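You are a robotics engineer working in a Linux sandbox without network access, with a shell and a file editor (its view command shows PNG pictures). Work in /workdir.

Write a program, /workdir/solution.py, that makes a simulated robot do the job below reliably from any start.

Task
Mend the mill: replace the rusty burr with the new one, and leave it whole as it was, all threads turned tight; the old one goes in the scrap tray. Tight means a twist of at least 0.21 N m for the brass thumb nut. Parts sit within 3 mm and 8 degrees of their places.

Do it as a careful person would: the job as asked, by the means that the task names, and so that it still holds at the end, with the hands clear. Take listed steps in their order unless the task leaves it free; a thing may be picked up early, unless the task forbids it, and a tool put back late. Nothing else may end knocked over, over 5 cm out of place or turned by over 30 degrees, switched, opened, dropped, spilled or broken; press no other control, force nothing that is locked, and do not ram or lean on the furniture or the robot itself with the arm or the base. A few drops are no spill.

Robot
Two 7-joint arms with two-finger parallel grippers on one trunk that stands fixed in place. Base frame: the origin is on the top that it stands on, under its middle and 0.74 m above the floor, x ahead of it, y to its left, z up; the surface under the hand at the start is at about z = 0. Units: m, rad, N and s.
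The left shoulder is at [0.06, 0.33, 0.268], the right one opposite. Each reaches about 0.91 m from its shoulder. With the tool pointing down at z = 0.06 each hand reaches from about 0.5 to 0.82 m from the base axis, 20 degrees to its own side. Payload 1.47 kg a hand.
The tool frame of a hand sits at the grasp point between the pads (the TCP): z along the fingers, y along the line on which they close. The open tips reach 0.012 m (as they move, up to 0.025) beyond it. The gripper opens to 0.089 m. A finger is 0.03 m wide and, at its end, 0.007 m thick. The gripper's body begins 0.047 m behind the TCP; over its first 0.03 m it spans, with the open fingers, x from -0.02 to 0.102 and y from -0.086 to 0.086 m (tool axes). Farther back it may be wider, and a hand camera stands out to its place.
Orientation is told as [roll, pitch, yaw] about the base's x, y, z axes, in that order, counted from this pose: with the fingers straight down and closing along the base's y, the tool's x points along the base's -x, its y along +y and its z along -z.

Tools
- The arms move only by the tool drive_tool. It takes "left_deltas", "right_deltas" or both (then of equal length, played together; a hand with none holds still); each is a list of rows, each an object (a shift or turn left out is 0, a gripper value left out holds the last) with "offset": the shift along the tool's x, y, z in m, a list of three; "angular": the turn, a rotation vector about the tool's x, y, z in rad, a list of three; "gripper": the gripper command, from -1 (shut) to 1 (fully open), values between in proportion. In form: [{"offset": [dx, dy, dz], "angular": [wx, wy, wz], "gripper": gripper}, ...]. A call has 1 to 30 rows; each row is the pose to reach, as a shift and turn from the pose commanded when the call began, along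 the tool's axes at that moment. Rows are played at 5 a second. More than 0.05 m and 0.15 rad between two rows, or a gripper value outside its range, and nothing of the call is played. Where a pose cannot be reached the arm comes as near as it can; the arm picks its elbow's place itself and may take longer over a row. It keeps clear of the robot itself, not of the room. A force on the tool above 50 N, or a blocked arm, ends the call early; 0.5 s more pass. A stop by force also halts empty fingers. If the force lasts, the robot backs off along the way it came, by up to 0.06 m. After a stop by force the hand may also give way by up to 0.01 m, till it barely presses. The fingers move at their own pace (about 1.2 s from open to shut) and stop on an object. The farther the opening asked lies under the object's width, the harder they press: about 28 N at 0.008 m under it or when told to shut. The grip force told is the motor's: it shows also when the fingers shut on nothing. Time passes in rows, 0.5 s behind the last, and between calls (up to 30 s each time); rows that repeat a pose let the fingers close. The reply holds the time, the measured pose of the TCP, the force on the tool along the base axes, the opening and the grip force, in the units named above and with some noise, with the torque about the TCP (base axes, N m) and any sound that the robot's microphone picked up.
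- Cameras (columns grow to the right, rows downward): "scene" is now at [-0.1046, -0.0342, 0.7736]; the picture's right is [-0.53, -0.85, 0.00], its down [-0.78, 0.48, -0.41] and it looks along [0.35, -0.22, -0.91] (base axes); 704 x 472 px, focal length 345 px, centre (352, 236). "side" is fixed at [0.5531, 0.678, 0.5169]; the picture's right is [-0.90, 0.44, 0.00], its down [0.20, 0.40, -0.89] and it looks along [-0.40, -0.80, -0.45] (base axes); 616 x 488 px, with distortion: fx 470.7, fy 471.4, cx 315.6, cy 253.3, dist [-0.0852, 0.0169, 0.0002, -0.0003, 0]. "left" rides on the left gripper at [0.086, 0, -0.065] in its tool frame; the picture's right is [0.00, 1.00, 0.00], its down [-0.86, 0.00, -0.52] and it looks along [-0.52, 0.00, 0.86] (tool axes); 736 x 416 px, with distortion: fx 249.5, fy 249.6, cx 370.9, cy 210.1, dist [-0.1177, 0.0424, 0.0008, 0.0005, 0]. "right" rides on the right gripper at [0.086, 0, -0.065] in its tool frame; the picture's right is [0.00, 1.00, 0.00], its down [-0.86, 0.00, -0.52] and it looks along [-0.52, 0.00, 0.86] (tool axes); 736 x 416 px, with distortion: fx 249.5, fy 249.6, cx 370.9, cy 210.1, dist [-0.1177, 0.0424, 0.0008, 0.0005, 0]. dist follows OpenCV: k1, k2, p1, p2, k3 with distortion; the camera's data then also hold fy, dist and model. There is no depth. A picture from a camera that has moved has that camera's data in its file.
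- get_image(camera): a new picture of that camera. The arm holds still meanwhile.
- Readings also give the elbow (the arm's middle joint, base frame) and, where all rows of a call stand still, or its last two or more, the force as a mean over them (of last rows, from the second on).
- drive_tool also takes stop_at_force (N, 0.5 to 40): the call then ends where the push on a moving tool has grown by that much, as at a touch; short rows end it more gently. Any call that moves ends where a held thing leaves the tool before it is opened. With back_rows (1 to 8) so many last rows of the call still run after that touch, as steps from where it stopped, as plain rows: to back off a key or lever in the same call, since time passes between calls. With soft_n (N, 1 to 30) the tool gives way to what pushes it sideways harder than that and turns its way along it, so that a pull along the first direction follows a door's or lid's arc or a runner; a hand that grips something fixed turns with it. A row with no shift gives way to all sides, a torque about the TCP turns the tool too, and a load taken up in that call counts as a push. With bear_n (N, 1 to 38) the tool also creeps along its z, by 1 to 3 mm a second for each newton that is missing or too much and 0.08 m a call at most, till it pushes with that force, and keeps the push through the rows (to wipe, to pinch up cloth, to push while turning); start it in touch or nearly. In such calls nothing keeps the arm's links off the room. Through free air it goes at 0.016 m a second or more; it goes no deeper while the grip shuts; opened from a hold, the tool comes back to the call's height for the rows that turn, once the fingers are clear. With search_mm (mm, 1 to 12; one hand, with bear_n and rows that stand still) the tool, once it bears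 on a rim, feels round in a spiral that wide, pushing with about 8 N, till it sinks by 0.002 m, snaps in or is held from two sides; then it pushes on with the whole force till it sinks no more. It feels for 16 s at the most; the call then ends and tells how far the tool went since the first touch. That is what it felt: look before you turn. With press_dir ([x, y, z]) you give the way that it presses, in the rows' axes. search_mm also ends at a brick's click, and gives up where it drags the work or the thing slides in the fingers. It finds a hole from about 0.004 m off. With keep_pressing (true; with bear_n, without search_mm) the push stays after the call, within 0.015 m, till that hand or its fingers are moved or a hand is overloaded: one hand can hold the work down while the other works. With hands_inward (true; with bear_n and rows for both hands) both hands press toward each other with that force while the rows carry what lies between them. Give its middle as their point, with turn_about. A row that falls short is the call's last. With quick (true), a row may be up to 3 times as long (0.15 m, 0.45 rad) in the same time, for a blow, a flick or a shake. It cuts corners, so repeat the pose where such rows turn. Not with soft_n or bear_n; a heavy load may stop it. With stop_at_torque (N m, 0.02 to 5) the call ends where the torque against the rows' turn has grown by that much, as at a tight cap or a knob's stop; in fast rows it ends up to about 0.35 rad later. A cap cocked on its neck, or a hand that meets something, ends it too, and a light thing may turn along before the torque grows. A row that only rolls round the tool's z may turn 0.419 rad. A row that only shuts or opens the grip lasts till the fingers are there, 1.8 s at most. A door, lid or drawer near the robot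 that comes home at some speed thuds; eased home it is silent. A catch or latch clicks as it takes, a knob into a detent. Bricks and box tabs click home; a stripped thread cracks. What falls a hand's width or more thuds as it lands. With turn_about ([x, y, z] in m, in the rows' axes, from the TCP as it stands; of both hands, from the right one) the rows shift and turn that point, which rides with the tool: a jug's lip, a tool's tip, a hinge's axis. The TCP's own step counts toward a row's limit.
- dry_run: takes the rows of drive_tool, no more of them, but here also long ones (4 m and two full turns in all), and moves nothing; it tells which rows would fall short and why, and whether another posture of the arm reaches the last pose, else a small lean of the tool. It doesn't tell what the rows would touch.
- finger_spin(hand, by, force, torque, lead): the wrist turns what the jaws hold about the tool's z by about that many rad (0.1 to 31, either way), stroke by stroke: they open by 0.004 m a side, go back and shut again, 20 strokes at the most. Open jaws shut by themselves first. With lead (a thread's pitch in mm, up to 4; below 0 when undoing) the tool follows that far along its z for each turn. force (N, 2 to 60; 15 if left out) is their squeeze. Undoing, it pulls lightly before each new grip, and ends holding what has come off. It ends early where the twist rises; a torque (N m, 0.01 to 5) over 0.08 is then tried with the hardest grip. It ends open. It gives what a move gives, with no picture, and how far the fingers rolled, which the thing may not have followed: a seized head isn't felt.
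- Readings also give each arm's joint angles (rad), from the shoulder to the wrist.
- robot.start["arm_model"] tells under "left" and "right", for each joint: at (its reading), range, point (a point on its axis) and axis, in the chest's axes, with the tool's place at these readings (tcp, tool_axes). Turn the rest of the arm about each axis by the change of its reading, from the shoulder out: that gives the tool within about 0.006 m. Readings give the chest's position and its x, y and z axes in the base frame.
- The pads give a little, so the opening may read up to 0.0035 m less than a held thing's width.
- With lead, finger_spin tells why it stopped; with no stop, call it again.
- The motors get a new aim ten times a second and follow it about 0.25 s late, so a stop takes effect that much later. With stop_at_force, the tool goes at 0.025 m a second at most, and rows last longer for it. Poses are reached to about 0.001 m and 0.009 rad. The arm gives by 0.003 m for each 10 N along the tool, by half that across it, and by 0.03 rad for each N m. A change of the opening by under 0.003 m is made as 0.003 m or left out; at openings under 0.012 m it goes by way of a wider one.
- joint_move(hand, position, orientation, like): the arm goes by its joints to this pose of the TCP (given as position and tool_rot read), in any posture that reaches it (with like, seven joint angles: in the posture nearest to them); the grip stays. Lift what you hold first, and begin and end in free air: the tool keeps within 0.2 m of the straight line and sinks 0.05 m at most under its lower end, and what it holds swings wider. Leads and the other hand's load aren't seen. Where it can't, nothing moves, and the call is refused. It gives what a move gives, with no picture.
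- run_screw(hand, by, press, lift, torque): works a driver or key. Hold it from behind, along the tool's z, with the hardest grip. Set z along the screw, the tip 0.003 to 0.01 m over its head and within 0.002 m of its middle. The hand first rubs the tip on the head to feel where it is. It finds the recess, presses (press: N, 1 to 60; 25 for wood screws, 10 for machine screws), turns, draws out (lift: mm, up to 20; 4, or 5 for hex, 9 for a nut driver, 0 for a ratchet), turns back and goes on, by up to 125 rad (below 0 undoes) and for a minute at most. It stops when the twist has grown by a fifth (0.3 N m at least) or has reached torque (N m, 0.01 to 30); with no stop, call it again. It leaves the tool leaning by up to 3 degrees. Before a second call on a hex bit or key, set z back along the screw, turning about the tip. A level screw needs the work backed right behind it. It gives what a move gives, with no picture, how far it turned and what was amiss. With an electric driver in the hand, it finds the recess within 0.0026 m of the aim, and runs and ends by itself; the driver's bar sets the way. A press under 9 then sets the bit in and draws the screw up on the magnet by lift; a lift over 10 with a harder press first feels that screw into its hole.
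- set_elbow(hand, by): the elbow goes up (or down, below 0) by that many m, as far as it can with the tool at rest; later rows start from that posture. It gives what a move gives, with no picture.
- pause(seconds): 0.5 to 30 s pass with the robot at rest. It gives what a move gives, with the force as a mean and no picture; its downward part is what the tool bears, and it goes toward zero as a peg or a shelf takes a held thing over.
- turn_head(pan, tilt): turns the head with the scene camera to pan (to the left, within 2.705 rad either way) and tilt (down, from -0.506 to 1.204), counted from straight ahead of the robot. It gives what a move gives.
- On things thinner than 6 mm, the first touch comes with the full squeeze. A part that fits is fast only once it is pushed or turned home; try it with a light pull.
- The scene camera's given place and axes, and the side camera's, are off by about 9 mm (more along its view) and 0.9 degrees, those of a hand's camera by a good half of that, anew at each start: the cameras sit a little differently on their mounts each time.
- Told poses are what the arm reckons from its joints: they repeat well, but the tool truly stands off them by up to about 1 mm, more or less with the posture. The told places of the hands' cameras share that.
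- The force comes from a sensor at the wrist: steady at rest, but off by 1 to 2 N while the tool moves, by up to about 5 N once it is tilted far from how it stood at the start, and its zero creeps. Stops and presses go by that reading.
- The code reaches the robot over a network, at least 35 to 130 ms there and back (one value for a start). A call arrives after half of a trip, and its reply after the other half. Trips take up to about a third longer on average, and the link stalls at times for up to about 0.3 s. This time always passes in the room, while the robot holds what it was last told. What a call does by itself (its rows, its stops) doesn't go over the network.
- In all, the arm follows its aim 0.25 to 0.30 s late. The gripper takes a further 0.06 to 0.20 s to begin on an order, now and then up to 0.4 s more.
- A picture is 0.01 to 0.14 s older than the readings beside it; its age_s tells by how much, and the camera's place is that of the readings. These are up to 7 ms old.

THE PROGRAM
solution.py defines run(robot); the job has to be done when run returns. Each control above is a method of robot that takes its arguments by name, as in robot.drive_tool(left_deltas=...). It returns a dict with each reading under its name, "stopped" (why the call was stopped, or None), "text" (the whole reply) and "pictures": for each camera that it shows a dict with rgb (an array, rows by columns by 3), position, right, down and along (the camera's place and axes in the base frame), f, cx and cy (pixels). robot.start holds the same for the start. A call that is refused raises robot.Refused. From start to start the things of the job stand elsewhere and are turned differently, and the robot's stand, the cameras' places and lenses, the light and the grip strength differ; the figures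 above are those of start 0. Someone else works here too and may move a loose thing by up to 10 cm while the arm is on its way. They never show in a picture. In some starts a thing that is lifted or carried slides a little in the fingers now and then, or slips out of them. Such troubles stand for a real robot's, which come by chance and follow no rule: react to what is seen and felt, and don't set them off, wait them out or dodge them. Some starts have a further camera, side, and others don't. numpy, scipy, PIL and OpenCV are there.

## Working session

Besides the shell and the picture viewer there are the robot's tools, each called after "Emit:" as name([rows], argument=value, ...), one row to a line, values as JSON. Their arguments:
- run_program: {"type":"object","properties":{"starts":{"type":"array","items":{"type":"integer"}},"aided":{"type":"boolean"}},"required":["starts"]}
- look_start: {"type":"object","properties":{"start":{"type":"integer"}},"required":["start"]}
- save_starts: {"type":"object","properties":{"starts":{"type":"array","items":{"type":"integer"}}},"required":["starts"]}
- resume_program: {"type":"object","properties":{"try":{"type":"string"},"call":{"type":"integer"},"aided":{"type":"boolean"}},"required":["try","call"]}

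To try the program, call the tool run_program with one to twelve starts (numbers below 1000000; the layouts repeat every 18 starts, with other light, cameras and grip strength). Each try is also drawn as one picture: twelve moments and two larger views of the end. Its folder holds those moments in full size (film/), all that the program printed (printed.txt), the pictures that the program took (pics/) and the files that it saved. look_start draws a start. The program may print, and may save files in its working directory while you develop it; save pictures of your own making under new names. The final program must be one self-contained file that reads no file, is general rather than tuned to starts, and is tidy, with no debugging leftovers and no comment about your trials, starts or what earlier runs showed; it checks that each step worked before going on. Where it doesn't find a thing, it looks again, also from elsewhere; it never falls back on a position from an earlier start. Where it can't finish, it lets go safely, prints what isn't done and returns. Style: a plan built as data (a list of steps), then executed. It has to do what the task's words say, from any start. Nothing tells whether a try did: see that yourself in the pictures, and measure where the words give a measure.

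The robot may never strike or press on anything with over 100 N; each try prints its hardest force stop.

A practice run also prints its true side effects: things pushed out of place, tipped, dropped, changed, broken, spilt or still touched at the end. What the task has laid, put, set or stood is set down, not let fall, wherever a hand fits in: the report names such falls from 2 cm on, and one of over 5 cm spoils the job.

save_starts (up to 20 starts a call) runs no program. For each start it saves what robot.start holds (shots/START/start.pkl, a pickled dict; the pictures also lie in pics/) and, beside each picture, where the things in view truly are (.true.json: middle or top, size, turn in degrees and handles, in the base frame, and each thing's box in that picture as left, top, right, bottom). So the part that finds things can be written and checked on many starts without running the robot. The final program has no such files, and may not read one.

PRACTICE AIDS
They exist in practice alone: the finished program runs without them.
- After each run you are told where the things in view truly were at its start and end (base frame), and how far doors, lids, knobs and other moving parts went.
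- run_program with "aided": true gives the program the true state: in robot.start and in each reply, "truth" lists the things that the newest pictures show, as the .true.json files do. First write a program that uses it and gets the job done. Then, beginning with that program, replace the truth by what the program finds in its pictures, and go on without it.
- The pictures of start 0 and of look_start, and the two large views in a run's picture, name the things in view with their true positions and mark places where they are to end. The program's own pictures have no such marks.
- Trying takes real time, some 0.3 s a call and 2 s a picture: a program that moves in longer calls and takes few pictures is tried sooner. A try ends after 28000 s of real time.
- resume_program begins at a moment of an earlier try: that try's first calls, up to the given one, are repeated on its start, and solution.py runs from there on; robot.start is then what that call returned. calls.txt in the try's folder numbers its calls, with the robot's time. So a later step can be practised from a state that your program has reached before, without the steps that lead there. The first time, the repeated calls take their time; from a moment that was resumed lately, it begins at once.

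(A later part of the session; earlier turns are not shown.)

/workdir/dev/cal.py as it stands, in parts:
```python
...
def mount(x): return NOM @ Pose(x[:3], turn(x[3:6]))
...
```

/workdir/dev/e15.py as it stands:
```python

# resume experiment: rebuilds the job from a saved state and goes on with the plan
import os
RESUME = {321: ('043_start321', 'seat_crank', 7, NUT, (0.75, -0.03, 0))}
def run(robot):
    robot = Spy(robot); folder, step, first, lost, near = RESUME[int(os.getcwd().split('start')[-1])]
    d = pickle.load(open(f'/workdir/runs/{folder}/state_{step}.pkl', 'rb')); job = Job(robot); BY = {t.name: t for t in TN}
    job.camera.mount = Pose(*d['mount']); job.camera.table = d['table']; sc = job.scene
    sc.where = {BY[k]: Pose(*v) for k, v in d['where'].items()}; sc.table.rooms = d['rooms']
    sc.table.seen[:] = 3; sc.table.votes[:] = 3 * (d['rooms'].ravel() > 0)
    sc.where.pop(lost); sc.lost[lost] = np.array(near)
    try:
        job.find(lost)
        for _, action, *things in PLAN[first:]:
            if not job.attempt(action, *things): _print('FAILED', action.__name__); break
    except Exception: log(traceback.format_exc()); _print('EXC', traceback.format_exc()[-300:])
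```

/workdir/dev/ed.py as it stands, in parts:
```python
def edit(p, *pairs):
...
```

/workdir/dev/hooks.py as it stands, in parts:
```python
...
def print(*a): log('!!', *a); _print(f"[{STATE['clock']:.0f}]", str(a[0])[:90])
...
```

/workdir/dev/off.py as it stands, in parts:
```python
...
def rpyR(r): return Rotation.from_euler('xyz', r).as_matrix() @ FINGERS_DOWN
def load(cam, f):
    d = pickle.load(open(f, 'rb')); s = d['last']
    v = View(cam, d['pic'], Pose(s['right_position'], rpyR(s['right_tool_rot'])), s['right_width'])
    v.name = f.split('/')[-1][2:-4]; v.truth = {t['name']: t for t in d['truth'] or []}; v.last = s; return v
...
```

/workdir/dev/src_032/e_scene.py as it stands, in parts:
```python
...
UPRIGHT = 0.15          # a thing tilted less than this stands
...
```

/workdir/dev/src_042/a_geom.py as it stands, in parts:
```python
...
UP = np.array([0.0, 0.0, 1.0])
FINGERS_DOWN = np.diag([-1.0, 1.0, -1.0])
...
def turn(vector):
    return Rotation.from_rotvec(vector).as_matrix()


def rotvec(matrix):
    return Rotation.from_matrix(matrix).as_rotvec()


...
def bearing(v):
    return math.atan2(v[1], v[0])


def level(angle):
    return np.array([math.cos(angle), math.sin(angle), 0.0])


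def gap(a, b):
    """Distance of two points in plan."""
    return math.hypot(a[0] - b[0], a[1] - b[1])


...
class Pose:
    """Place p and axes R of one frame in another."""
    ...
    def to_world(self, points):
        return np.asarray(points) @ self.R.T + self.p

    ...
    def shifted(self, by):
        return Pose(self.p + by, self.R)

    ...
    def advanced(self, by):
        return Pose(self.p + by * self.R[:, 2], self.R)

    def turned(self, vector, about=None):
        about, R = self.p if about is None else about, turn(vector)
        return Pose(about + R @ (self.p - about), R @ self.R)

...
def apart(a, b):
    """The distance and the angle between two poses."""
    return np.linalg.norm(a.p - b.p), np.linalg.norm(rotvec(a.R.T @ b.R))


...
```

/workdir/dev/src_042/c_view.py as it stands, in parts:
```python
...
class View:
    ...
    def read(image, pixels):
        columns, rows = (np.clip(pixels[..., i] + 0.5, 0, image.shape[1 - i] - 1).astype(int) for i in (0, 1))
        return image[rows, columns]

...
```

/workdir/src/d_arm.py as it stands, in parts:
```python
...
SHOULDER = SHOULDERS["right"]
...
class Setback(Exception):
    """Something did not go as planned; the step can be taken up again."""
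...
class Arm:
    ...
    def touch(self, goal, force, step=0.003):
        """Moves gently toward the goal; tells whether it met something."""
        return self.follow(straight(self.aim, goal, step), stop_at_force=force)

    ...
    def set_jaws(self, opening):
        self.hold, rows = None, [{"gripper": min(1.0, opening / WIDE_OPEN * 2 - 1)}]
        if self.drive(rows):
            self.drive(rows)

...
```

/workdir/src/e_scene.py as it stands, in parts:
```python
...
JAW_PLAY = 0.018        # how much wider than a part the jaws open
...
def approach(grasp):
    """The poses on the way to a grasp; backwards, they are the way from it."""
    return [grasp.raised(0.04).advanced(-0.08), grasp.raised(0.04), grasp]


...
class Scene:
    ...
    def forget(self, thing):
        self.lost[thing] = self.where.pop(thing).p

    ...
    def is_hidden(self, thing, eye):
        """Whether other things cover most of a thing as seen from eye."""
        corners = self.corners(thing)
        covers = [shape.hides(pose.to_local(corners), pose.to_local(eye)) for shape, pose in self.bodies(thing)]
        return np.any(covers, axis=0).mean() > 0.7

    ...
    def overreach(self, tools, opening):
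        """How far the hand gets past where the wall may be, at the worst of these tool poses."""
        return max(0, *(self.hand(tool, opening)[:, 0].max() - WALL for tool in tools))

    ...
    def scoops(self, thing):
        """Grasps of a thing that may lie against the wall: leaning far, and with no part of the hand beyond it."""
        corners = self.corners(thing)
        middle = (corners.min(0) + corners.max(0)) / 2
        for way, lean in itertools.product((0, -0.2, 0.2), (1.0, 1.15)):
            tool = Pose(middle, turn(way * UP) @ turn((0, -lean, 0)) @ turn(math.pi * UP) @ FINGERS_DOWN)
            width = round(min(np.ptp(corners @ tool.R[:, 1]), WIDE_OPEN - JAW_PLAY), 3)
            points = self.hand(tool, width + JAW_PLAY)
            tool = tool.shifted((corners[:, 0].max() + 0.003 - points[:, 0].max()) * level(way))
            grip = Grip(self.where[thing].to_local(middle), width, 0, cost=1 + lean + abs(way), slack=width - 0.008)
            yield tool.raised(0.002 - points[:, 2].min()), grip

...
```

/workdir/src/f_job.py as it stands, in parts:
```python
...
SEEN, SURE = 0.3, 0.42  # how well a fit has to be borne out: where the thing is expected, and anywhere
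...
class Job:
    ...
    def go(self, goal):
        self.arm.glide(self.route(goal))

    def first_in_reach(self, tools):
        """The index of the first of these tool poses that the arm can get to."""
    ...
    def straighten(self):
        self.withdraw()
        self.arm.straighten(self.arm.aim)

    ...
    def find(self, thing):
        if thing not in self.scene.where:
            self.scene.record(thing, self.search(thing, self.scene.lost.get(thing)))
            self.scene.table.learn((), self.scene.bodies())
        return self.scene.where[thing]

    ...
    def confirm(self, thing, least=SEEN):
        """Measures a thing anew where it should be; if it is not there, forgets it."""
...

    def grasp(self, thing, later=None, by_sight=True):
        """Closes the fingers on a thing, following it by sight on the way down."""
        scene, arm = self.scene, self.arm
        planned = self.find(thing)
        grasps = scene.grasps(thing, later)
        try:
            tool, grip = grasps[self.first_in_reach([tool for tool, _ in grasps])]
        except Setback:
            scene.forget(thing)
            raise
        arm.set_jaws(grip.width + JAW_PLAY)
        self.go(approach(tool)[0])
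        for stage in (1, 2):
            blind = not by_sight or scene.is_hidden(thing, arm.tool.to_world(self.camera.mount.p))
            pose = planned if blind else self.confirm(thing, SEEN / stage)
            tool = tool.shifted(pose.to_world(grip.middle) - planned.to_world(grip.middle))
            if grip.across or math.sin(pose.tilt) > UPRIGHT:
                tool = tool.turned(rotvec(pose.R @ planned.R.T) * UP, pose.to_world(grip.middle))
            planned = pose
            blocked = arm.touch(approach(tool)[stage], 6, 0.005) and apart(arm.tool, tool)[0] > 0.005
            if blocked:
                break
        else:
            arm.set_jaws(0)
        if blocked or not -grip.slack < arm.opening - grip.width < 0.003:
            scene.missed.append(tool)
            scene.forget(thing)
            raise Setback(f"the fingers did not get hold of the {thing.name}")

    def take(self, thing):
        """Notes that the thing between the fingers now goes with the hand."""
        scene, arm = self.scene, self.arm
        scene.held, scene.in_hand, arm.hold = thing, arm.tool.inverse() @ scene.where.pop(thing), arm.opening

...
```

```bash
cd /workdir && cut -c1-200 runs/045_start321/log.txt | head -60; echo ...; cut -c1-200 runs/045_start321/log.txt | tail -30; cat dev/off.py
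```

```text
[336]   #2 views_from/18 p(610.8,-90.1,220.3) tw1.60 ln(-0.00,-0.00) F(-0.4,-0.3,0.2) Tz-0.02 w50.9 q3=-0.4 
[336]   #3 pic 1 views_from
[339]   #5 views_from/13 p(576.9,-89.8,219.7) tw-0.02 ln(0.00,0.00) F(-0.5,0.0,0.0) Tz-0.03 w50.9 q3=-0.6 
[339]   #6 pic 2 views_from
[342]   #8 views_from/13 p(610.2,-89.5,220.6) tw-1.60 ln(-0.00,0.01) F(0.1,0.1,0.2) Tz-0.01 w50.9 q3=-0.7 
[342]   #9 pic 3 views_from
[342]     recognise thumb nut (749,-29,17) y37 t107 err(-0.3,0.5,-0.8,0.0,4.0) credit 0.52 1.9s
[348]   #11 views_from/4 p(611.4,-97.2,123.5) tw-1.59 ln(0.00,0.00) F(0.2,-0.1,-0.3) Tz-0.02 w50.9 q3=-0.6 
[348]   #12 pic 4 views_from
[351]   #14 views_from/13 p(576.5,-96.5,123.9) tw-0.02 ln(-0.00,0.00) F(0.0,0.5,0.1) Tz-0.02 w50.9 q3=-0.4 
[351]   #15 pic 5 views_from
[355]   #17 views_from/13 p(612.0,-95.8,124.3) tw1.60 ln(-0.01,0.00) F(0.5,0.1,0.5) Tz-0.02 w50.9 q3=-0.2 
[355]   #18 pic 6 views_from
[355]     recognise thumb nut (748,-30,18) y52 t108 err(-0.9,0.4,0.2,0.0,5.1) credit 0.56 1.8s
[355] == start_nut
[358]   #20 set_jaws/1 p(611.5,-96.2,123.8) tw1.60 ln(-0.01,0.00) F(0.2,0.2,0.4) Tz-0.03 w44.8 q3=-0.2 
[363]   #21 go/25 p(662.1,-37.1,111.1) tw-0.45 ln(-0.44,-0.90) F(0.4,0.3,-0.3) Tz-0.06 w44.8 q3=-0.7 
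[363]   #22 pic 7 confirm
[363]     track thumb nut (747,-29,19) y54 t108 err(-1.1,1.3,1.7,0.0,5.1) credit 0.61 0.1s
[368]   #23 touch/19 p(741.5,-36.7,69.5) tw-0.37 ln(-0.37,-0.93) F(0.2,-0.1,-0.3) Tz-0.04 w44.8 q3=-0.6 S 19: the force on the tool changed by as much as was asked;
[368] !! setback: the fingers did not get hold of the thumb nut
[369]   #24 set_jaws/1 p(741.5,-36.7,69.4) tw-0.37 ln(-0.37,-0.93) F(0.5,0.0,-0.1) Tz-0.03 w62.7 q3=-0.6 
[374]   #26 views_from/20 p(609.3,-89.9,239.6) tw-1.60 ln(0.00,-0.01) F(0.8,0.5,0.1) Tz-0.02 w62.7 q3=-0.4 
[374]   #27 pic 8 views_from
[377]   #29 views_from/13 p(576.2,-89.6,238.5) tw-0.02 ln(0.01,-0.00) F(0.1,-0.3,-0.4) Tz-0.01 w62.7 q3=-0.3 
[377]   #30 pic 9 views_from
[381]   #32 views_from/13 p(609.7,-90.3,239.4) tw1.60 ln(0.01,-0.00) F(0.4,-0.2,0.2) Tz-0.01 w62.7 q3=-0.2 
[381]   #33 pic 10 views_from
[381]     recognise thumb nut (748,-30,18) y35 t105 err(-0.5,0.5,0.6,0.0,2.2) credit 0.62 1.6s
[386]   #35 views_from/4 p(611.2,-96.6,125.1) tw1.61 ln(0.01,-0.00) F(0.6,0.0,0.4) Tz-0.02 w62.7 q3=-0.2 
[386]   #36 pic 11 views_from
[389]   #38 views_from/13 p(577.0,-96.7,125.0) tw-0.02 ln(0.00,-0.00) F(0.3,0.4,0.3) Tz-0.01 w62.7 q3=-0.4 
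[389]   #39 pic 12 views_from
[393]   #41 views_from/13 p(610.1,-96.7,124.7) tw-1.60 ln(0.00,0.00) F(-0.1,-0.2,0.3) Tz-0.01 w62.7 q3=-0.6 
[393]   #42 pic 13 views_from
[393]     recognise thumb nut (748,-30,19) y48 t110 err(-0.9,0.8,0.8,0.0,6.9) credit 0.61 1.8s
[396]   #44 set_jaws/1 p(609.7,-97.0,124.6) tw-1.60 ln(0.00,0.00) F(0.2,-0.2,0.0) Tz-0.02 w46.0 q3=-0.6 
[400]   #45 go/19 p(661.6,-37.3,111.5) tw-0.45 ln(-0.44,-0.90) F(0.2,0.1,-0.3) Tz-0.04 w46.0 q3=-1.3 
[400]   #46 pic 14 confirm
[400]     track thumb nut (748,-29,20) y46 t110 err(-0.7,1.0,1.7,0.0,6.9) credit 0.65 0.1s
[405]   #47 touch/19 p(741.6,-36.9,68.6) tw-0.43 ln(-0.41,-0.91) F(-1.3,-0.4,-0.2) Tz-0.02 w45.6 q3=-1.0 S 19: the force on the tool changed by as much as was asked;
[405] !! setback: the fingers did not get hold of the thumb nut
[406]   #48 set_jaws/1 p(741.6,-36.8,68.5) tw-0.43 ln(-0.41,-0.91) F(0.2,0.1,-0.6) Tz-0.03 w63.5 q3=-1.0 
[411]   #50 views_from/19 p(608.9,-90.5,240.7) tw-1.61 ln(0.00,-0.00) F(0.2,-0.1,0.2) Tz-0.02 w63.5 q3=-0.5 
[411]   #51 pic 15 views_from
[415]   #53 views_from/13 p(576.6,-90.4,240.1) tw-0.02 ln(0.00,-0.00) F(-0.3,-0.2,0.4) Tz-0.01 w63.5 q3=-0.4 
[415]   #54 pic 16 views_from
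[418]   #56 views_from/13 p(609.7,-91.1,240.0) tw1.60 ln(-0.00,0.00) F(-0.2,-0.2,0.5) Tz-0.02 w63.5 q3=-0.3 
[418]   #57 pic 17 views_from
[418]     recognise thumb nut (749,-30,16) y32 t101 err(0.3,-0.1,-0.6,0.0,-1.9) credit 0.59 2.0s
[424]   #59 views_from/4 p(611.5,-98.4,124.4) tw1.60 ln(0.00,0.00) F(0.2,-0.3,0.1) Tz-0.01 w63.5 q3=-0.3 
[424]   #60 pic 18 views_from
[427]   #62 views_from/13 p(577.7,-97.9,124.6) tw-0.03 ln(0.00,0.00) F(0.2,-0.3,0.4) Tz-0.01 w63.5 q3=-0.5 
[427]   #63 pic 19 views_from
[431]   #65 views_from/13 p(610.4,-98.1,124.1) tw-1.60 ln(-0.00,-0.00) F(0.3,-0.6,0.3) Tz-0.01 w63.5 q3=-0.7 
[431]   #66 pic 20 views_from
[431]     recognise thumb nut (748,-29,18) y49 t110 err(-0.3,1.0,0.2,0.0,7.1) credit 0.57 2.5s
[435]   #68 set_jaws/1 p(610.5,-97.9,124.6) tw-1.60 ln(-0.00,-0.00) F(0.3,-0.5,0.3) Tz-0.01 w47.5 q3=-0.7 
[439]   #69 go/17 p(656.9,-22.0,111.5) tw-0.68 ln(-0.63,-0.78) F(0.3,0.1,0.1) Tz-0.04 w47.5 q3=-1.1 
[439]   #70 pic 21 confirm
...
[540]   #134 pic 40 views_from
[543]   #136 views_from/13 p(577.2,-97.3,124.2) tw-0.03 ln(-0.00,0.00) F(0.6,0.3,-0.1) Tz-0.03 w65.7 q3=-1.1 
[543]   #137 pic 41 views_from
[546]   #139 views_from/13 p(611.8,-97.6,123.3) tw-1.61 ln(-0.00,0.01) F(0.7,-0.4,-0.3) Tz-0.03 w65.7 q3=-1.3 
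[546]   #140 pic 42 views_from
[546]     recognise thumb nut (748,-30,18) y37 t109 err(-0.9,0.5,0.7,0.0,6.2) credit 0.59 2.5s
[550]   #142 set_jaws/1 p(611.3,-97.7,123.8) tw-1.61 ln(-0.00,0.00) F(0.4,-0.5,-0.1) Tz-0.03 w43.7 q3=-1.3 
[555]   #143 go/20 p(657.2,-55.2,111.1) tw-0.24 ln(-0.24,-0.97) F(0.5,0.0,-0.4) Tz-0.01 w43.7 q3=-1.3 
[555]   #144 pic 43 confirm
[555]     track thumb nut (747,-29,20) y39 t109 err(-1.6,1.0,1.8,0.0,6.2) credit 0.61 0.1s
[560]   #145 touch/19 p(736.6,-43.0,69.5) tw-0.17 ln(-0.18,-0.98) F(-0.2,-0.3,-0.4) Tz0.01 w43.7 q3=-1.2 S 19: the force on the tool changed by as much as was asked;
[560] !! setback: the fingers did not get hold of the thumb nut
[561]   #146 set_jaws/1 p(736.6,-43.1,69.5) tw-0.17 ln(-0.18,-0.98) F(0.7,-0.1,-0.4) Tz0.02 w61.6 q3=-1.2 
[566]   #148 views_from/21 p(609.5,-89.6,238.3) tw-1.60 ln(0.00,0.00) F(0.7,-0.6,-0.3) Tz-0.01 w61.6 q3=-1.4 
[566]   #149 pic 44 views_from
[569]   #151 views_from/13 p(576.2,-90.1,238.2) tw-0.02 ln(-0.00,-0.00) F(0.9,0.1,0.0) Tz-0.01 w61.6 q3=-1.2 
[569]   #152 pic 45 views_from
[573]   #154 views_from/13 p(610.0,-90.4,238.9) tw1.60 ln(0.00,0.00) F(0.6,0.1,0.1) Tz-0.02 w61.6 q3=-0.9 
[573]   #155 pic 46 views_from
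[573]     recognise thumb nut (749,-29,17) y40 t106 err(0.3,1.3,-0.1,0.0,2.9) credit 0.58 1.2s
[577]   #157 views_from/4 p(612.1,-97.1,124.0) tw1.60 ln(0.00,-0.00) F(0.3,-0.4,-0.1) Tz-0.02 w61.6 q3=-0.8 
[577]   #158 pic 47 views_from
[580]   #160 views_from/13 p(577.1,-97.2,123.7) tw-0.02 ln(-0.00,0.00) F(0.6,0.2,0.0) Tz-0.02 w61.6 q3=-1.1 
[580]   #161 pic 48 views_from
[584]   #163 views_from/13 p(611.0,-97.2,123.9) tw-1.60 ln(-0.00,0.00) F(0.8,0.0,-0.3) Tz-0.04 w61.6 q3=-1.3 
[584]   #164 pic 49 views_from
[584]     recognise thumb nut (748,-30,18) y42 t109 err(-0.6,0.9,0.4,0.0,6.4) credit 0.57 2.3s
[588]   #166 set_jaws/1 p(610.5,-97.0,123.5) tw-1.60 ln(-0.00,0.00) F(0.4,0.1,0.0) Tz-0.03 w43.7 q3=-1.3 
[592]   #167 go/21 p(653.4,-57.2,111.8) tw-0.27 ln(-0.25,-1.11) F(0.6,0.6,-0.6) Tz-0.1 w43.7 q3=-1.4 S 21: the arm was blocked (forearm on something outside); th
[592] !! stopping: the right arm has run into something
import glob, pickle, os, time, sys
for f in sorted(glob.glob('/workdir/src/[a-f]_*.py')): exec(compile(open(f).read(), f, 'exec'))
np.set_printoptions(precision=1, suppress=True, linewidth=200)
TN = {NUT: 'brass thumb nut', CRANK: 'mill crank', OLD_BURR: 'rusty burr', NEW_BURR: 'new burr', MILL: 'coffee mill', TRAY: 'scrap tray'}
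def rpyR(r): return Rotation.from_euler('xyz', r).as_matrix() @ FINGERS_DOWN
def load(cam, f):
    d = pickle.load(open(f, 'rb')); s = d['last']
    v = View(cam, d['pic'], Pose(s['right_position'], rpyR(s['right_tool_rot'])), s['right_width'])
    v.name = f.split('/')[-1][2:-4]; v.truth = {t['name']: t for t in d['truth'] or []}; v.last = s; return v
def files(run, *tags): return [f for t in tags for f in sorted(glob.glob(f'/workdir/runs/{run}/x_*{t}.pkl'))]
def true(v, th):
    t = v.truth.get(TN[th])
    if not t: return None
    R = turn(math.radians(t['yaw']) * UP); return Pose(np.array(t['centre']) - R @ MID[th], R)
MID = {NUT: (0, 0, 0.0085), CRANK: (0.038, 0, 0.021), OLD_BURR: (0, 0, 0.0285), NEW_BURR: (0, 0, 0.0285), MILL: (0, 0, 0.083), TRAY: (0, 0, 0.0125)}
def err(ps, v, th):
    t = v.truth[TN[th]]
    return np.r_[(ps.to_world(MID[th]) - t['centre']) * 1000, math.degrees(wrap(ps.yaw - math.radians(t['yaw']), th.period)) if th.period else 0, math.degrees(ps.tilt) - t['tilt']]
def draw(v, bodies, ctr=None, half=75, sc=2.5, mask=True, txt=''):
    c = v.project(bodies[0][1].to_world(bodies[0][0].middle) if ctr is None else ctr); x0 = int(np.clip(c[0] - half, 0, 736 - 2 * half)); y0 = int(np.clip(c[1] - half, 0, 416 - 2 * half))
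    im = 255 * (v.rgb / 255) ** 0.7
    if mask: im[..., 2] += 50 * (1 - v.clear())
    im = cv2.resize(im[y0:y0 + 2 * half, x0:x0 + 2 * half].clip(0, 255).astype(np.uint8), None, fx=sc, fy=sc, interpolation=cv2.INTER_CUBIC)
    for i, b in enumerate(bodies):
        for u in (v.outline(*b, bodies[:i] + bodies[i + 1:])[1] - (x0, y0) + 0.5) * sc - 0.5: cv2.circle(im, tuple(np.round(u * 8).astype(int).clip(-9999, 99999)), 7, (0, 255, 0), -1, cv2.LINE_AA, 3)
    cv2.putText(im, v.name + ' ' + txt, (4, 14), 0, 0.45, (255, 255, 0)); return im[:, :, ::-1]
def sheet(ims, cols, out='/workdir/v/m.png'):
    ims = list(ims)
    while len(ims) % cols: ims.append(ims[0] * 0)
    cv2.imwrite(out, np.vstack([np.hstack(ims[i:i + cols]) for i in range(0, len(ims), cols)]))
STARTS = [0, 1, 2, 3, 5, 8, 9, 10, 12, 13, 15, 16]
def whole(m): return [(MILL.shape, m), (CRANK.shape, m.raised(0.14)), (NUT.shape, m.raised(0.154))]
def cams():
    out = {}
    for s, (p, R, t, mp, my) in pickle.load(open('/workdir/dev/cams.pkl', 'rb')).items():
        c = Camera(); c.mount = Pose(p, R); c.table = t; out[s] = c, standing(*mp, my)
    return out
BY = {t.name: t for t in TN}
def state(run, step='survey'):
    d = pickle.load(open(f'/workdir/runs/{run}/state_{step}.pkl', 'rb')); c = Camera(); c.mount = Pose(*d['mount']); c.table = d['table']
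    return c, {BY[k]: Pose(*v) for k, v in d['where'].items()}, d
def pic(cam, run, n): return load(cam, glob.glob(f'/workdir/runs/{run}/x_{n:03d}_*.pkl')[0])
def scene_of(run, step):
    cam, where, d = state(run, step); sc = Scene(); sc.where = where; sc.table.rooms = d['rooms']; return cam, sc
```

```bash
cd /workdir && python3 -c "
import pickle,numpy as np
s=pickle.load(open('shots/0/start.pkl','rb'))
m=s['arm_model']['right']
print(m)
print(s['right_elbow'], s['right_position'])
"; ls runs/045_start321/ runs/045_start321/film | head -90 | tr '\n' ' '; python3 -c "
import pickle
d=pickle.load(open('/workdir/runs/043_start321/state_seat_crank.pkl','rb'))
print({k:v[0].round(3) for k,v in d['where'].items()})"
```

```text
{'at': [-1.07914, -0.37053, 0.40806, 1.89002, 0.14469, 1.59349, 2.45009], 'range': [[-3.05433, 3.05433], [-2.02458, 2.05949], [-3.05433, 3.05433], [-0.05236, 3.15905], [-3.05433, 3.05433], [-1.65806, 3.10669], [-3.05433, 3.05433]], 'point': [[0.06, -0.33, 0.0], [0.06, -0.33, 0.0], [0.0099, -0.2365, 0.2732], [0.0495, -0.2662, 0.2906], [0.3187, -0.4752, 0.3752], [0.3187, -0.4752, 0.3752], [0.3772, -0.5238, 0.2782]], 'axis': [[0.0, 0.0, 1.0], [0.8816, 0.472, 0.0], [-0.1709, 0.3192, 0.9321], [0.6346, 0.7593, -0.1437], [0.7692, -0.6386, 0.0231], [0.6387, 0.7694, 0.0004], [0.0005, 0.0001, -1.0]], 'slides': [False, False, False, False, False, False, False], 'tcp': [0.3773, -0.5237, 0.1284], 'tool_axes': [[-1.0, 0.0013, -0.0005], [0.0013, 1.0, 0.0001], [0.0005, 0.0001, -1.0]]}
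[0.0488, -0.2659, 0.5591] [0.3773, -0.5238, 0.3965]
runs/045_start321/: calls.txt film film.png log.txt pics printed.txt solution.py state_start_nut.pkl x_001_views_from.pkl x_002_views_from.pkl x_003_views_from.pkl x_004_views_from.pkl x_005_views_from.pkl x_006_views_from.pkl x_007_confirm.pkl x_008_views_from.pkl x_009_views_from.pkl x_010_views_from.pkl x_011_views_from.pkl x_012_views_from.pkl x_013_views_from.pkl x_014_confirm.pkl x_015_views_from.pkl x_016_views_from.pkl x_017_views_from.pkl x_018_views_from.pkl x_019_views_from.pkl x_020_views_from.pkl x_021_confirm.pkl x_022_views_from.pkl x_023_views_from.pkl x_024_views_from.pkl x_025_views_from.pkl x_026_views_from.pkl x_027_views_from.pkl x_028_confirm.pkl x_029_views_from.pkl x_030_views_from.pkl x_031_views_from.pkl x_032_views_from.pkl x_033_views_from.pkl x_034_views_from.pkl x_035_confirm.pkl x_036_confirm.pkl x_037_views_from.pkl x_038_views_from.pkl x_039_views_from.pkl x_040_views_from.pkl x_041_views_from.pkl x_042_views_from.pkl x_043_confirm.pkl x_044_views_from.pkl x_045_views_from.pkl x_046_views_from.pkl x_047_views_from.pkl x_048_views_from.pkl x_049_views_from.pkl  runs/045_start321/film: 00_332s.png 01_351s.png 02_374s.png 03_395s.png 04_418s.png 05_444s.png 06_467s.png 07_494s.png 08_521s.png 09_549s.png 10_580s.png 11_593s.png {'mill': array([0.229, 0.06 , 0.   ]), 'scrap tray': array([ 0.29 , -0.191,  0.   ]), 'thumb nut': array([ 0.747, -0.031,  0.019]), 'rusty burr': array([ 0.291, -0.191,  0.004]), 'new burr': array([0.229, 0.06 , 0.094]), 'crank': array([0.229, 0.06 , 0.14 ])}
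```

```bash
cd /workdir && export OMP_NUM_THREADS=1 && cat > dev/t53.py <<'E'
exec(open('/workdir/dev/off.py').read())
def lat(s):
    tool = Pose(s['right_position'], rpyR(s['right_tool_rot'])); w = tool.advanced(-0.247).p; e = np.array(s['right_elbow'])
    return np.cross(level(bearing(w - SHOULDER)), e - SHOULDER)[2], e[2], s['right_joint angles'][2], s['right_joint angles'][1], gap(w, SHOULDER), w[2]
for f in sorted(glob.glob('/workdir/runs/045_start321/x_*.pkl'))[::2]:
    print(f.split('/')[-1], ['%.2f' % v for v in lat(pickle.load(open(f, 'rb'))['last'])])
import collections
rows = []
for d in sorted(glob.glob('/workdir/runs/0[34]*_start*')):
    L = [lat(pickle.load(open(f, 'rb'))['last']) for f in sorted(glob.glob(d + '/x_*.pkl'))]
    if L: L = np.array(L); rows.append((abs(L[:, 0]).max(), L[:, 1].min(), d.split('/')[-1], len(L)))
for r in sorted(rows)[::-1][:25]: print('%.2f %.2f %s %d' % r)
print(len(rows), np.percentile([r[0] for r in rows], [10, 50, 90]) * 100)
E
python3 dev/t53.py
```

```text
x_001_views_from.pkl ['0.03', '0.50', '-0.40', '0.48', '0.60', '0.47']
x_003_views_from.pkl ['0.06', '0.50', '-0.68', '0.55', '0.60', '0.47']
x_005_views_from.pkl ['0.04', '0.51', '-0.43', '0.47', '0.57', '0.37']
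x_007_confirm.pkl ['0.06', '0.47', '-0.65', '0.67', '0.49', '0.24']
x_009_views_from.pkl ['0.02', '0.53', '-0.29', '0.34', '0.57', '0.49']
x_011_views_from.pkl ['0.02', '0.49', '-0.17', '0.54', '0.60', '0.37']
x_013_views_from.pkl ['0.06', '0.48', '-0.56', '0.60', '0.60', '0.37']
x_015_views_from.pkl ['0.04', '0.51', '-0.54', '0.49', '0.60', '0.49']
x_017_views_from.pkl ['0.03', '0.51', '-0.35', '0.47', '0.60', '0.49']
x_019_views_from.pkl ['0.06', '0.51', '-0.55', '0.49', '0.57', '0.37']
x_021_confirm.pkl ['0.16', '0.40', '-1.12', '1.04', '0.53', '0.24']
x_023_views_from.pkl ['0.07', '0.52', '-0.81', '0.45', '0.57', '0.49']
x_025_views_from.pkl ['0.07', '0.48', '-0.61', '0.62', '0.60', '0.37']
x_027_views_from.pkl ['0.13', '0.44', '-1.09', '0.86', '0.60', '0.37']
x_029_views_from.pkl ['0.11', '0.47', '-1.13', '0.73', '0.60', '0.49']
x_031_views_from.pkl ['0.07', '0.50', '-0.77', '0.56', '0.60', '0.48']
x_033_views_from.pkl ['0.12', '0.47', '-1.02', '0.70', '0.57', '0.37']
x_035_confirm.pkl ['0.20', '0.33', '-1.16', '1.29', '0.53', '0.24']
x_037_views_from.pkl ['0.13', '0.45', '-1.28', '0.83', '0.60', '0.49']
x_039_views_from.pkl ['0.08', '0.49', '-0.87', '0.61', '0.60', '0.49']
x_041_views_from.pkl ['0.14', '0.46', '-1.10', '0.76', '0.57', '0.37']
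x_043_confirm.pkl ['0.23', '0.33', '-1.27', '1.31', '0.46', '0.24']
x_045_views_from.pkl ['0.11', '0.49', '-1.19', '0.63', '0.57', '0.49']
x_047_views_from.pkl ['0.10', '0.47', '-0.84', '0.71', '0.60', '0.37']
x_049_views_from.pkl ['0.16', '0.41', '-1.29', '1.02', '0.60', '0.37']
0.30 0.29 034_start266 96
0.29 0.31 034_start260 34
0.29 0.34 031_start236 46
0.28 0.35 034_start262 34
0.27 0.36 030_start244 53
0.27 0.39 031_start239 74
0.27 0.39 030_start248 47
0.27 0.37 032_start243 211
0.27 0.40 034_start259 66
0.26 0.34 034_start256 135
0.26 0.40 030_start252 34
0.25 0.43 034_start265 39
0.24 0.43 031_start254 74
0.24 0.44 031_start247 38
0.24 0.45 030_start247 38
0.24 0.36 030_start243 38
0.23 0.36 034_start261 38
0.23 0.28 045_start321 49
0.23 0.36 031_start243 201
0.22 0.27 034_start257 59
0.21 0.46 034_start258 34
0.17 0.48 043_start322 61
0.16 0.43 033_start243 42
0.16 0.49 030_start250 34
0.15 0.45 030_start254 34
37 [ 7.4 23.2 27.5]
```

```bash
cd /workdir && export OMP_NUM_THREADS=1 && cat > dev/t54.py <<'E'
exec(open('/workdir/dev/t53.py').read().split('for f in sorted')[0])
for run in ('034_start260', '034_start257', '030_start252'):
    print(run)
    for f in sorted(glob.glob(f'/workdir/runs/{run}/x_*.pkl')):
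        s = pickle.load(open(f, 'rb'))['last']; L = lat(s)
        if abs(L[0]) > 0.15: print('  ', f.split('/')[-1], ' '.join('%.2f' % v for v in L), 'q', s['right_joint angles'])
E
python3 dev/t54.py | cut -c1-170 | head -70; grep -l set_elbow runs/*/solution.py | head -3
```

```text
034_start260
   x_005_survey.pkl 0.21 0.42 0.54 -1.20 0.21 0.49 q [0.482, -1.201, 0.538, 2.707, 0.496, 1.583, -0.599]
   x_006_survey.pkl 0.29 0.31 0.76 -1.57 0.21 0.45 q [0.054, -1.569, 0.763, 2.751, 0.803, 1.85, 1.04]
   x_007_confirm.pkl 0.19 0.44 0.42 -1.12 0.21 0.55 q [0.515, -1.117, 0.424, 2.534, 0.382, 1.677, -0.386]
   x_008_confirm.pkl 0.19 0.42 0.53 -1.18 0.21 0.47 q [0.559, -1.18, 0.527, 2.77, 0.487, 1.504, -0.393]
   x_015_confirm.pkl 0.16 0.44 0.40 -1.11 0.21 0.52 q [0.649, -1.108, 0.4, 2.641, 0.356, 1.573, -0.297]
   x_016_confirm.pkl 0.16 0.43 0.50 -1.13 0.21 0.44 q [0.695, -1.129, 0.504, 2.862, 0.463, 1.375, -0.305]
   x_026_hover.pkl 0.16 0.44 0.48 -1.12 0.21 0.45 q [0.702, -1.121, 0.476, 2.826, 0.424, 1.407, -0.541]
   x_027_confirm.pkl 0.16 0.45 0.37 -1.08 0.21 0.53 q [0.665, -1.08, 0.372, 2.585, 0.325, 1.6, -0.539]
034_start257
   x_006_survey.pkl 0.21 0.45 0.82 -1.01 0.28 0.45 q [-0.578, -1.011, 0.822, 2.628, 0.682, 1.391, 1.358]
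   x_045_views_from.pkl -0.22 0.46 -1.19 -0.90 0.40 0.47 q [0.29, -0.904, -1.194, 2.224, -0.831, 1.422, -0.922]
   x_046_views_from.pkl -0.22 0.46 -1.49 -0.89 0.43 0.37 q [0.483, -0.894, -1.492, 2.272, -0.984, 1.206, -0.89]
   x_047_views_from.pkl -0.15 0.52 -1.56 -0.56 0.43 0.37 q [0.452, -0.557, -1.56, 2.309, -0.698, 0.97, 0.527]
   x_049_confirm.pkl -0.15 0.51 -1.68 -0.61 0.47 0.37 q [0.976, -0.611, -1.681, 2.112, -0.969, 1.45, -0.543]
   x_050_confirm.pkl -0.17 0.48 -1.83 -0.70 0.45 0.29 q [0.979, -0.702, -1.833, 2.203, -1.136, 1.333, -0.48]
   x_051_set_down.pkl -0.17 0.48 -1.86 -0.72 0.45 0.28 q [0.998, -0.717, -1.859, 2.206, -1.159, 1.319, -0.471]
030_start252
   x_005_survey.pkl 0.16 0.49 0.67 -0.83 0.29 0.49 q [0.229, -0.834, 0.672, 2.534, 0.49, 1.349, -0.483]
   x_006_survey.pkl 0.26 0.40 0.94 -1.19 0.29 0.45 q [-0.18, -1.194, 0.944, 2.564, 0.848, 1.562, 1.201]
   x_007_confirm.pkl 0.16 0.50 0.58 -0.81 0.29 0.55 q [0.239, -0.813, 0.581, 2.372, 0.41, 1.501, -0.391]
   x_008_confirm.pkl 0.16 0.50 0.68 -0.81 0.29 0.47 q [0.258, -0.81, 0.681, 2.58, 0.496, 1.285, -0.407]
```

```bash
cd /workdir && python3 - <<'E'
import sys; sys.path.insert(0,'dev'); from ed import edit
src=open('src/f_job.py').read()
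a=src.index('    def grasp(self, thing'); b=src.index('    def take(self, thing)')
new='''    def close_in(self, thing, tool, grip, by_sight):
        """Feels its way to a grasp, following the thing by sight; tells whether the hand got there."""
        scene, arm, planned = self.scene, self.arm, self.scene.where[thing]
        for stage in (1, 2):
            blind = not by_sight or scene.is_hidden(thing, arm.tool.to_world(self.camera.mount.p))
            pose = planned if blind else self.confirm(thing, SEEN / stage)
            middle = pose.to_world(grip.middle)
            tool = tool.shifted(middle - planned.to_world(grip.middle))
            if (grip.across or math.sin(pose.tilt) > UPRIGHT) and not scene.overreach([tool], arm.opening):
                tool = tool.turned(rotvec(pose.R @ planned.R.T) * UP, middle)
            planned, goal = pose, approach(tool)[stage]
            if arm.touch(goal, 6, 0.005):
                if apart(arm.tool, goal)[0] > 0.005:
                    return False
                tool = tool.shifted(arm.tool.p - goal.p).advanced(-0.002)
        return True

    def grasp(self, thing, later=None, by_sight=True):
        """Closes the fingers on a thing; a grasp that leans far brings the arm low, so it begins with the elbow up."""
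        scene, arm = self.scene, self.arm
        self.find(thing)
        grasps = scene.grasps(thing, later)
        if grasps and grasps[0][0].R[2, 2] > -0.7:
            self.straighten()
        try:
            tool, grip = grasps[self.first_in_reach([tool for tool, _ in grasps])]
        except Setback:
            scene.forget(thing)
            raise
        arm.set_jaws(grip.width + JAW_PLAY)
        self.go(approach(tool)[0])
        if arrived := self.close_in(thing, tool, grip, by_sight):
            arm.set_jaws(0)
        if not arrived or not -grip.slack < arm.opening - grip.width < 0.003:
            scene.missed.append(tool)
            scene.forget(thing)
            raise Setback(f"the fingers did not get hold of the {thing.name}")

'''
open('src/f_job.py','w').write(src[:a]+new+src[b:])
edit('e_scene.py',
("""        for way, lean in itertools.product((0, -0.2, 0.2), (1.0, 1.15)):
            tool = Pose(middle, turn(way * UP) @ turn((0, -lean, 0)) @ turn(math.pi * UP) @ FINGERS_DOWN)""",
"""        for way in (0, -0.15, 0.15):
            tool = Pose(middle, turn(way * UP) @ turn((0, -1, 0)) @ turn(math.pi * UP) @ FINGERS_DOWN)"""),
("corners[:, 0].max() + 0.003 - points", "corners[:, 0].max() - points"),
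("cost=1 + lean + abs(way)", "cost=2 + abs(way)"))
E
sed -i 's/q3={r\[.right_joint angles.\]\[2\]:.1f}"/q3={r['"'"'right_joint angles'"'"'][2]:.1f} e{fm(r['"'"'right_elbow'"'"'], 100)}"/' dev/hooks.py; grep -n 'q3=' dev/hooks.py | cut -c150-400; awk 'length>120' src/*.py; dev/mk.sh dev/hooks.py dev/e15.py
```

```text
ht_force'], 1, 1)} Tz{r['right_torque'][2]} w{r['right_width'] * 1000:.1f} q3={r['right_joint angles'][2]:.1f} e{fm(r['right_elbow'], 100)}", str(r['stopped'] or '').replace('stopped in row', 'S').replace(' (right hand)', '')[:60])
1745 solution.py
```

Emit:
resume_program(try="043_start321", call=179, aided=true)

```text
start 321: the program ran to its end; ended at 680 s after 271 calls; force stops 0; side effects: none; picture: runs/046_start321/film.png
truly, at the start (base frame, m): coffee mill middle [0.229, 0.06, 0.083], turned -105.0 degrees; new burr middle [0.394, 0.186, 0.029], turned -110.0 degrees; mill crank middle [0.219, 0.023, 0.161], turned -105.0 degrees; brass thumb nut middle [0.229, 0.06, 0.162], turned -105.0 degrees; rusty burr middle [0.229, 0.06, 0.123], turned -105.0 degrees; scrap top [0.29, -0.19, 0.004], turned -90.0 degrees; scrap tray middle [0.29, -0.19, 0.013], turned -90.0 degrees
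truly, at the end (base frame, m): coffee mill middle [0.23, 0.06, 0.083], turned -105.0 degrees; new burr middle [0.23, 0.06, 0.123], turned -106.0 degrees; mill crank middle [0.218, 0.024, 0.161], turned -108.0 degrees; brass thumb nut middle [0.23, 0.06, 0.162], turned 167.0 degrees; rusty burr middle [0.291, -0.191, 0.033], turned -126.0 degrees; scrap top [0.29, -0.19, 0.004], turned -90.0 degrees; leaflet middle [0.46, 0.543, 0.133], turned -107.0 degrees
[578] setback: the thumb nut does not get tight
[675] The thumb nut bears 0.35 N m.
```

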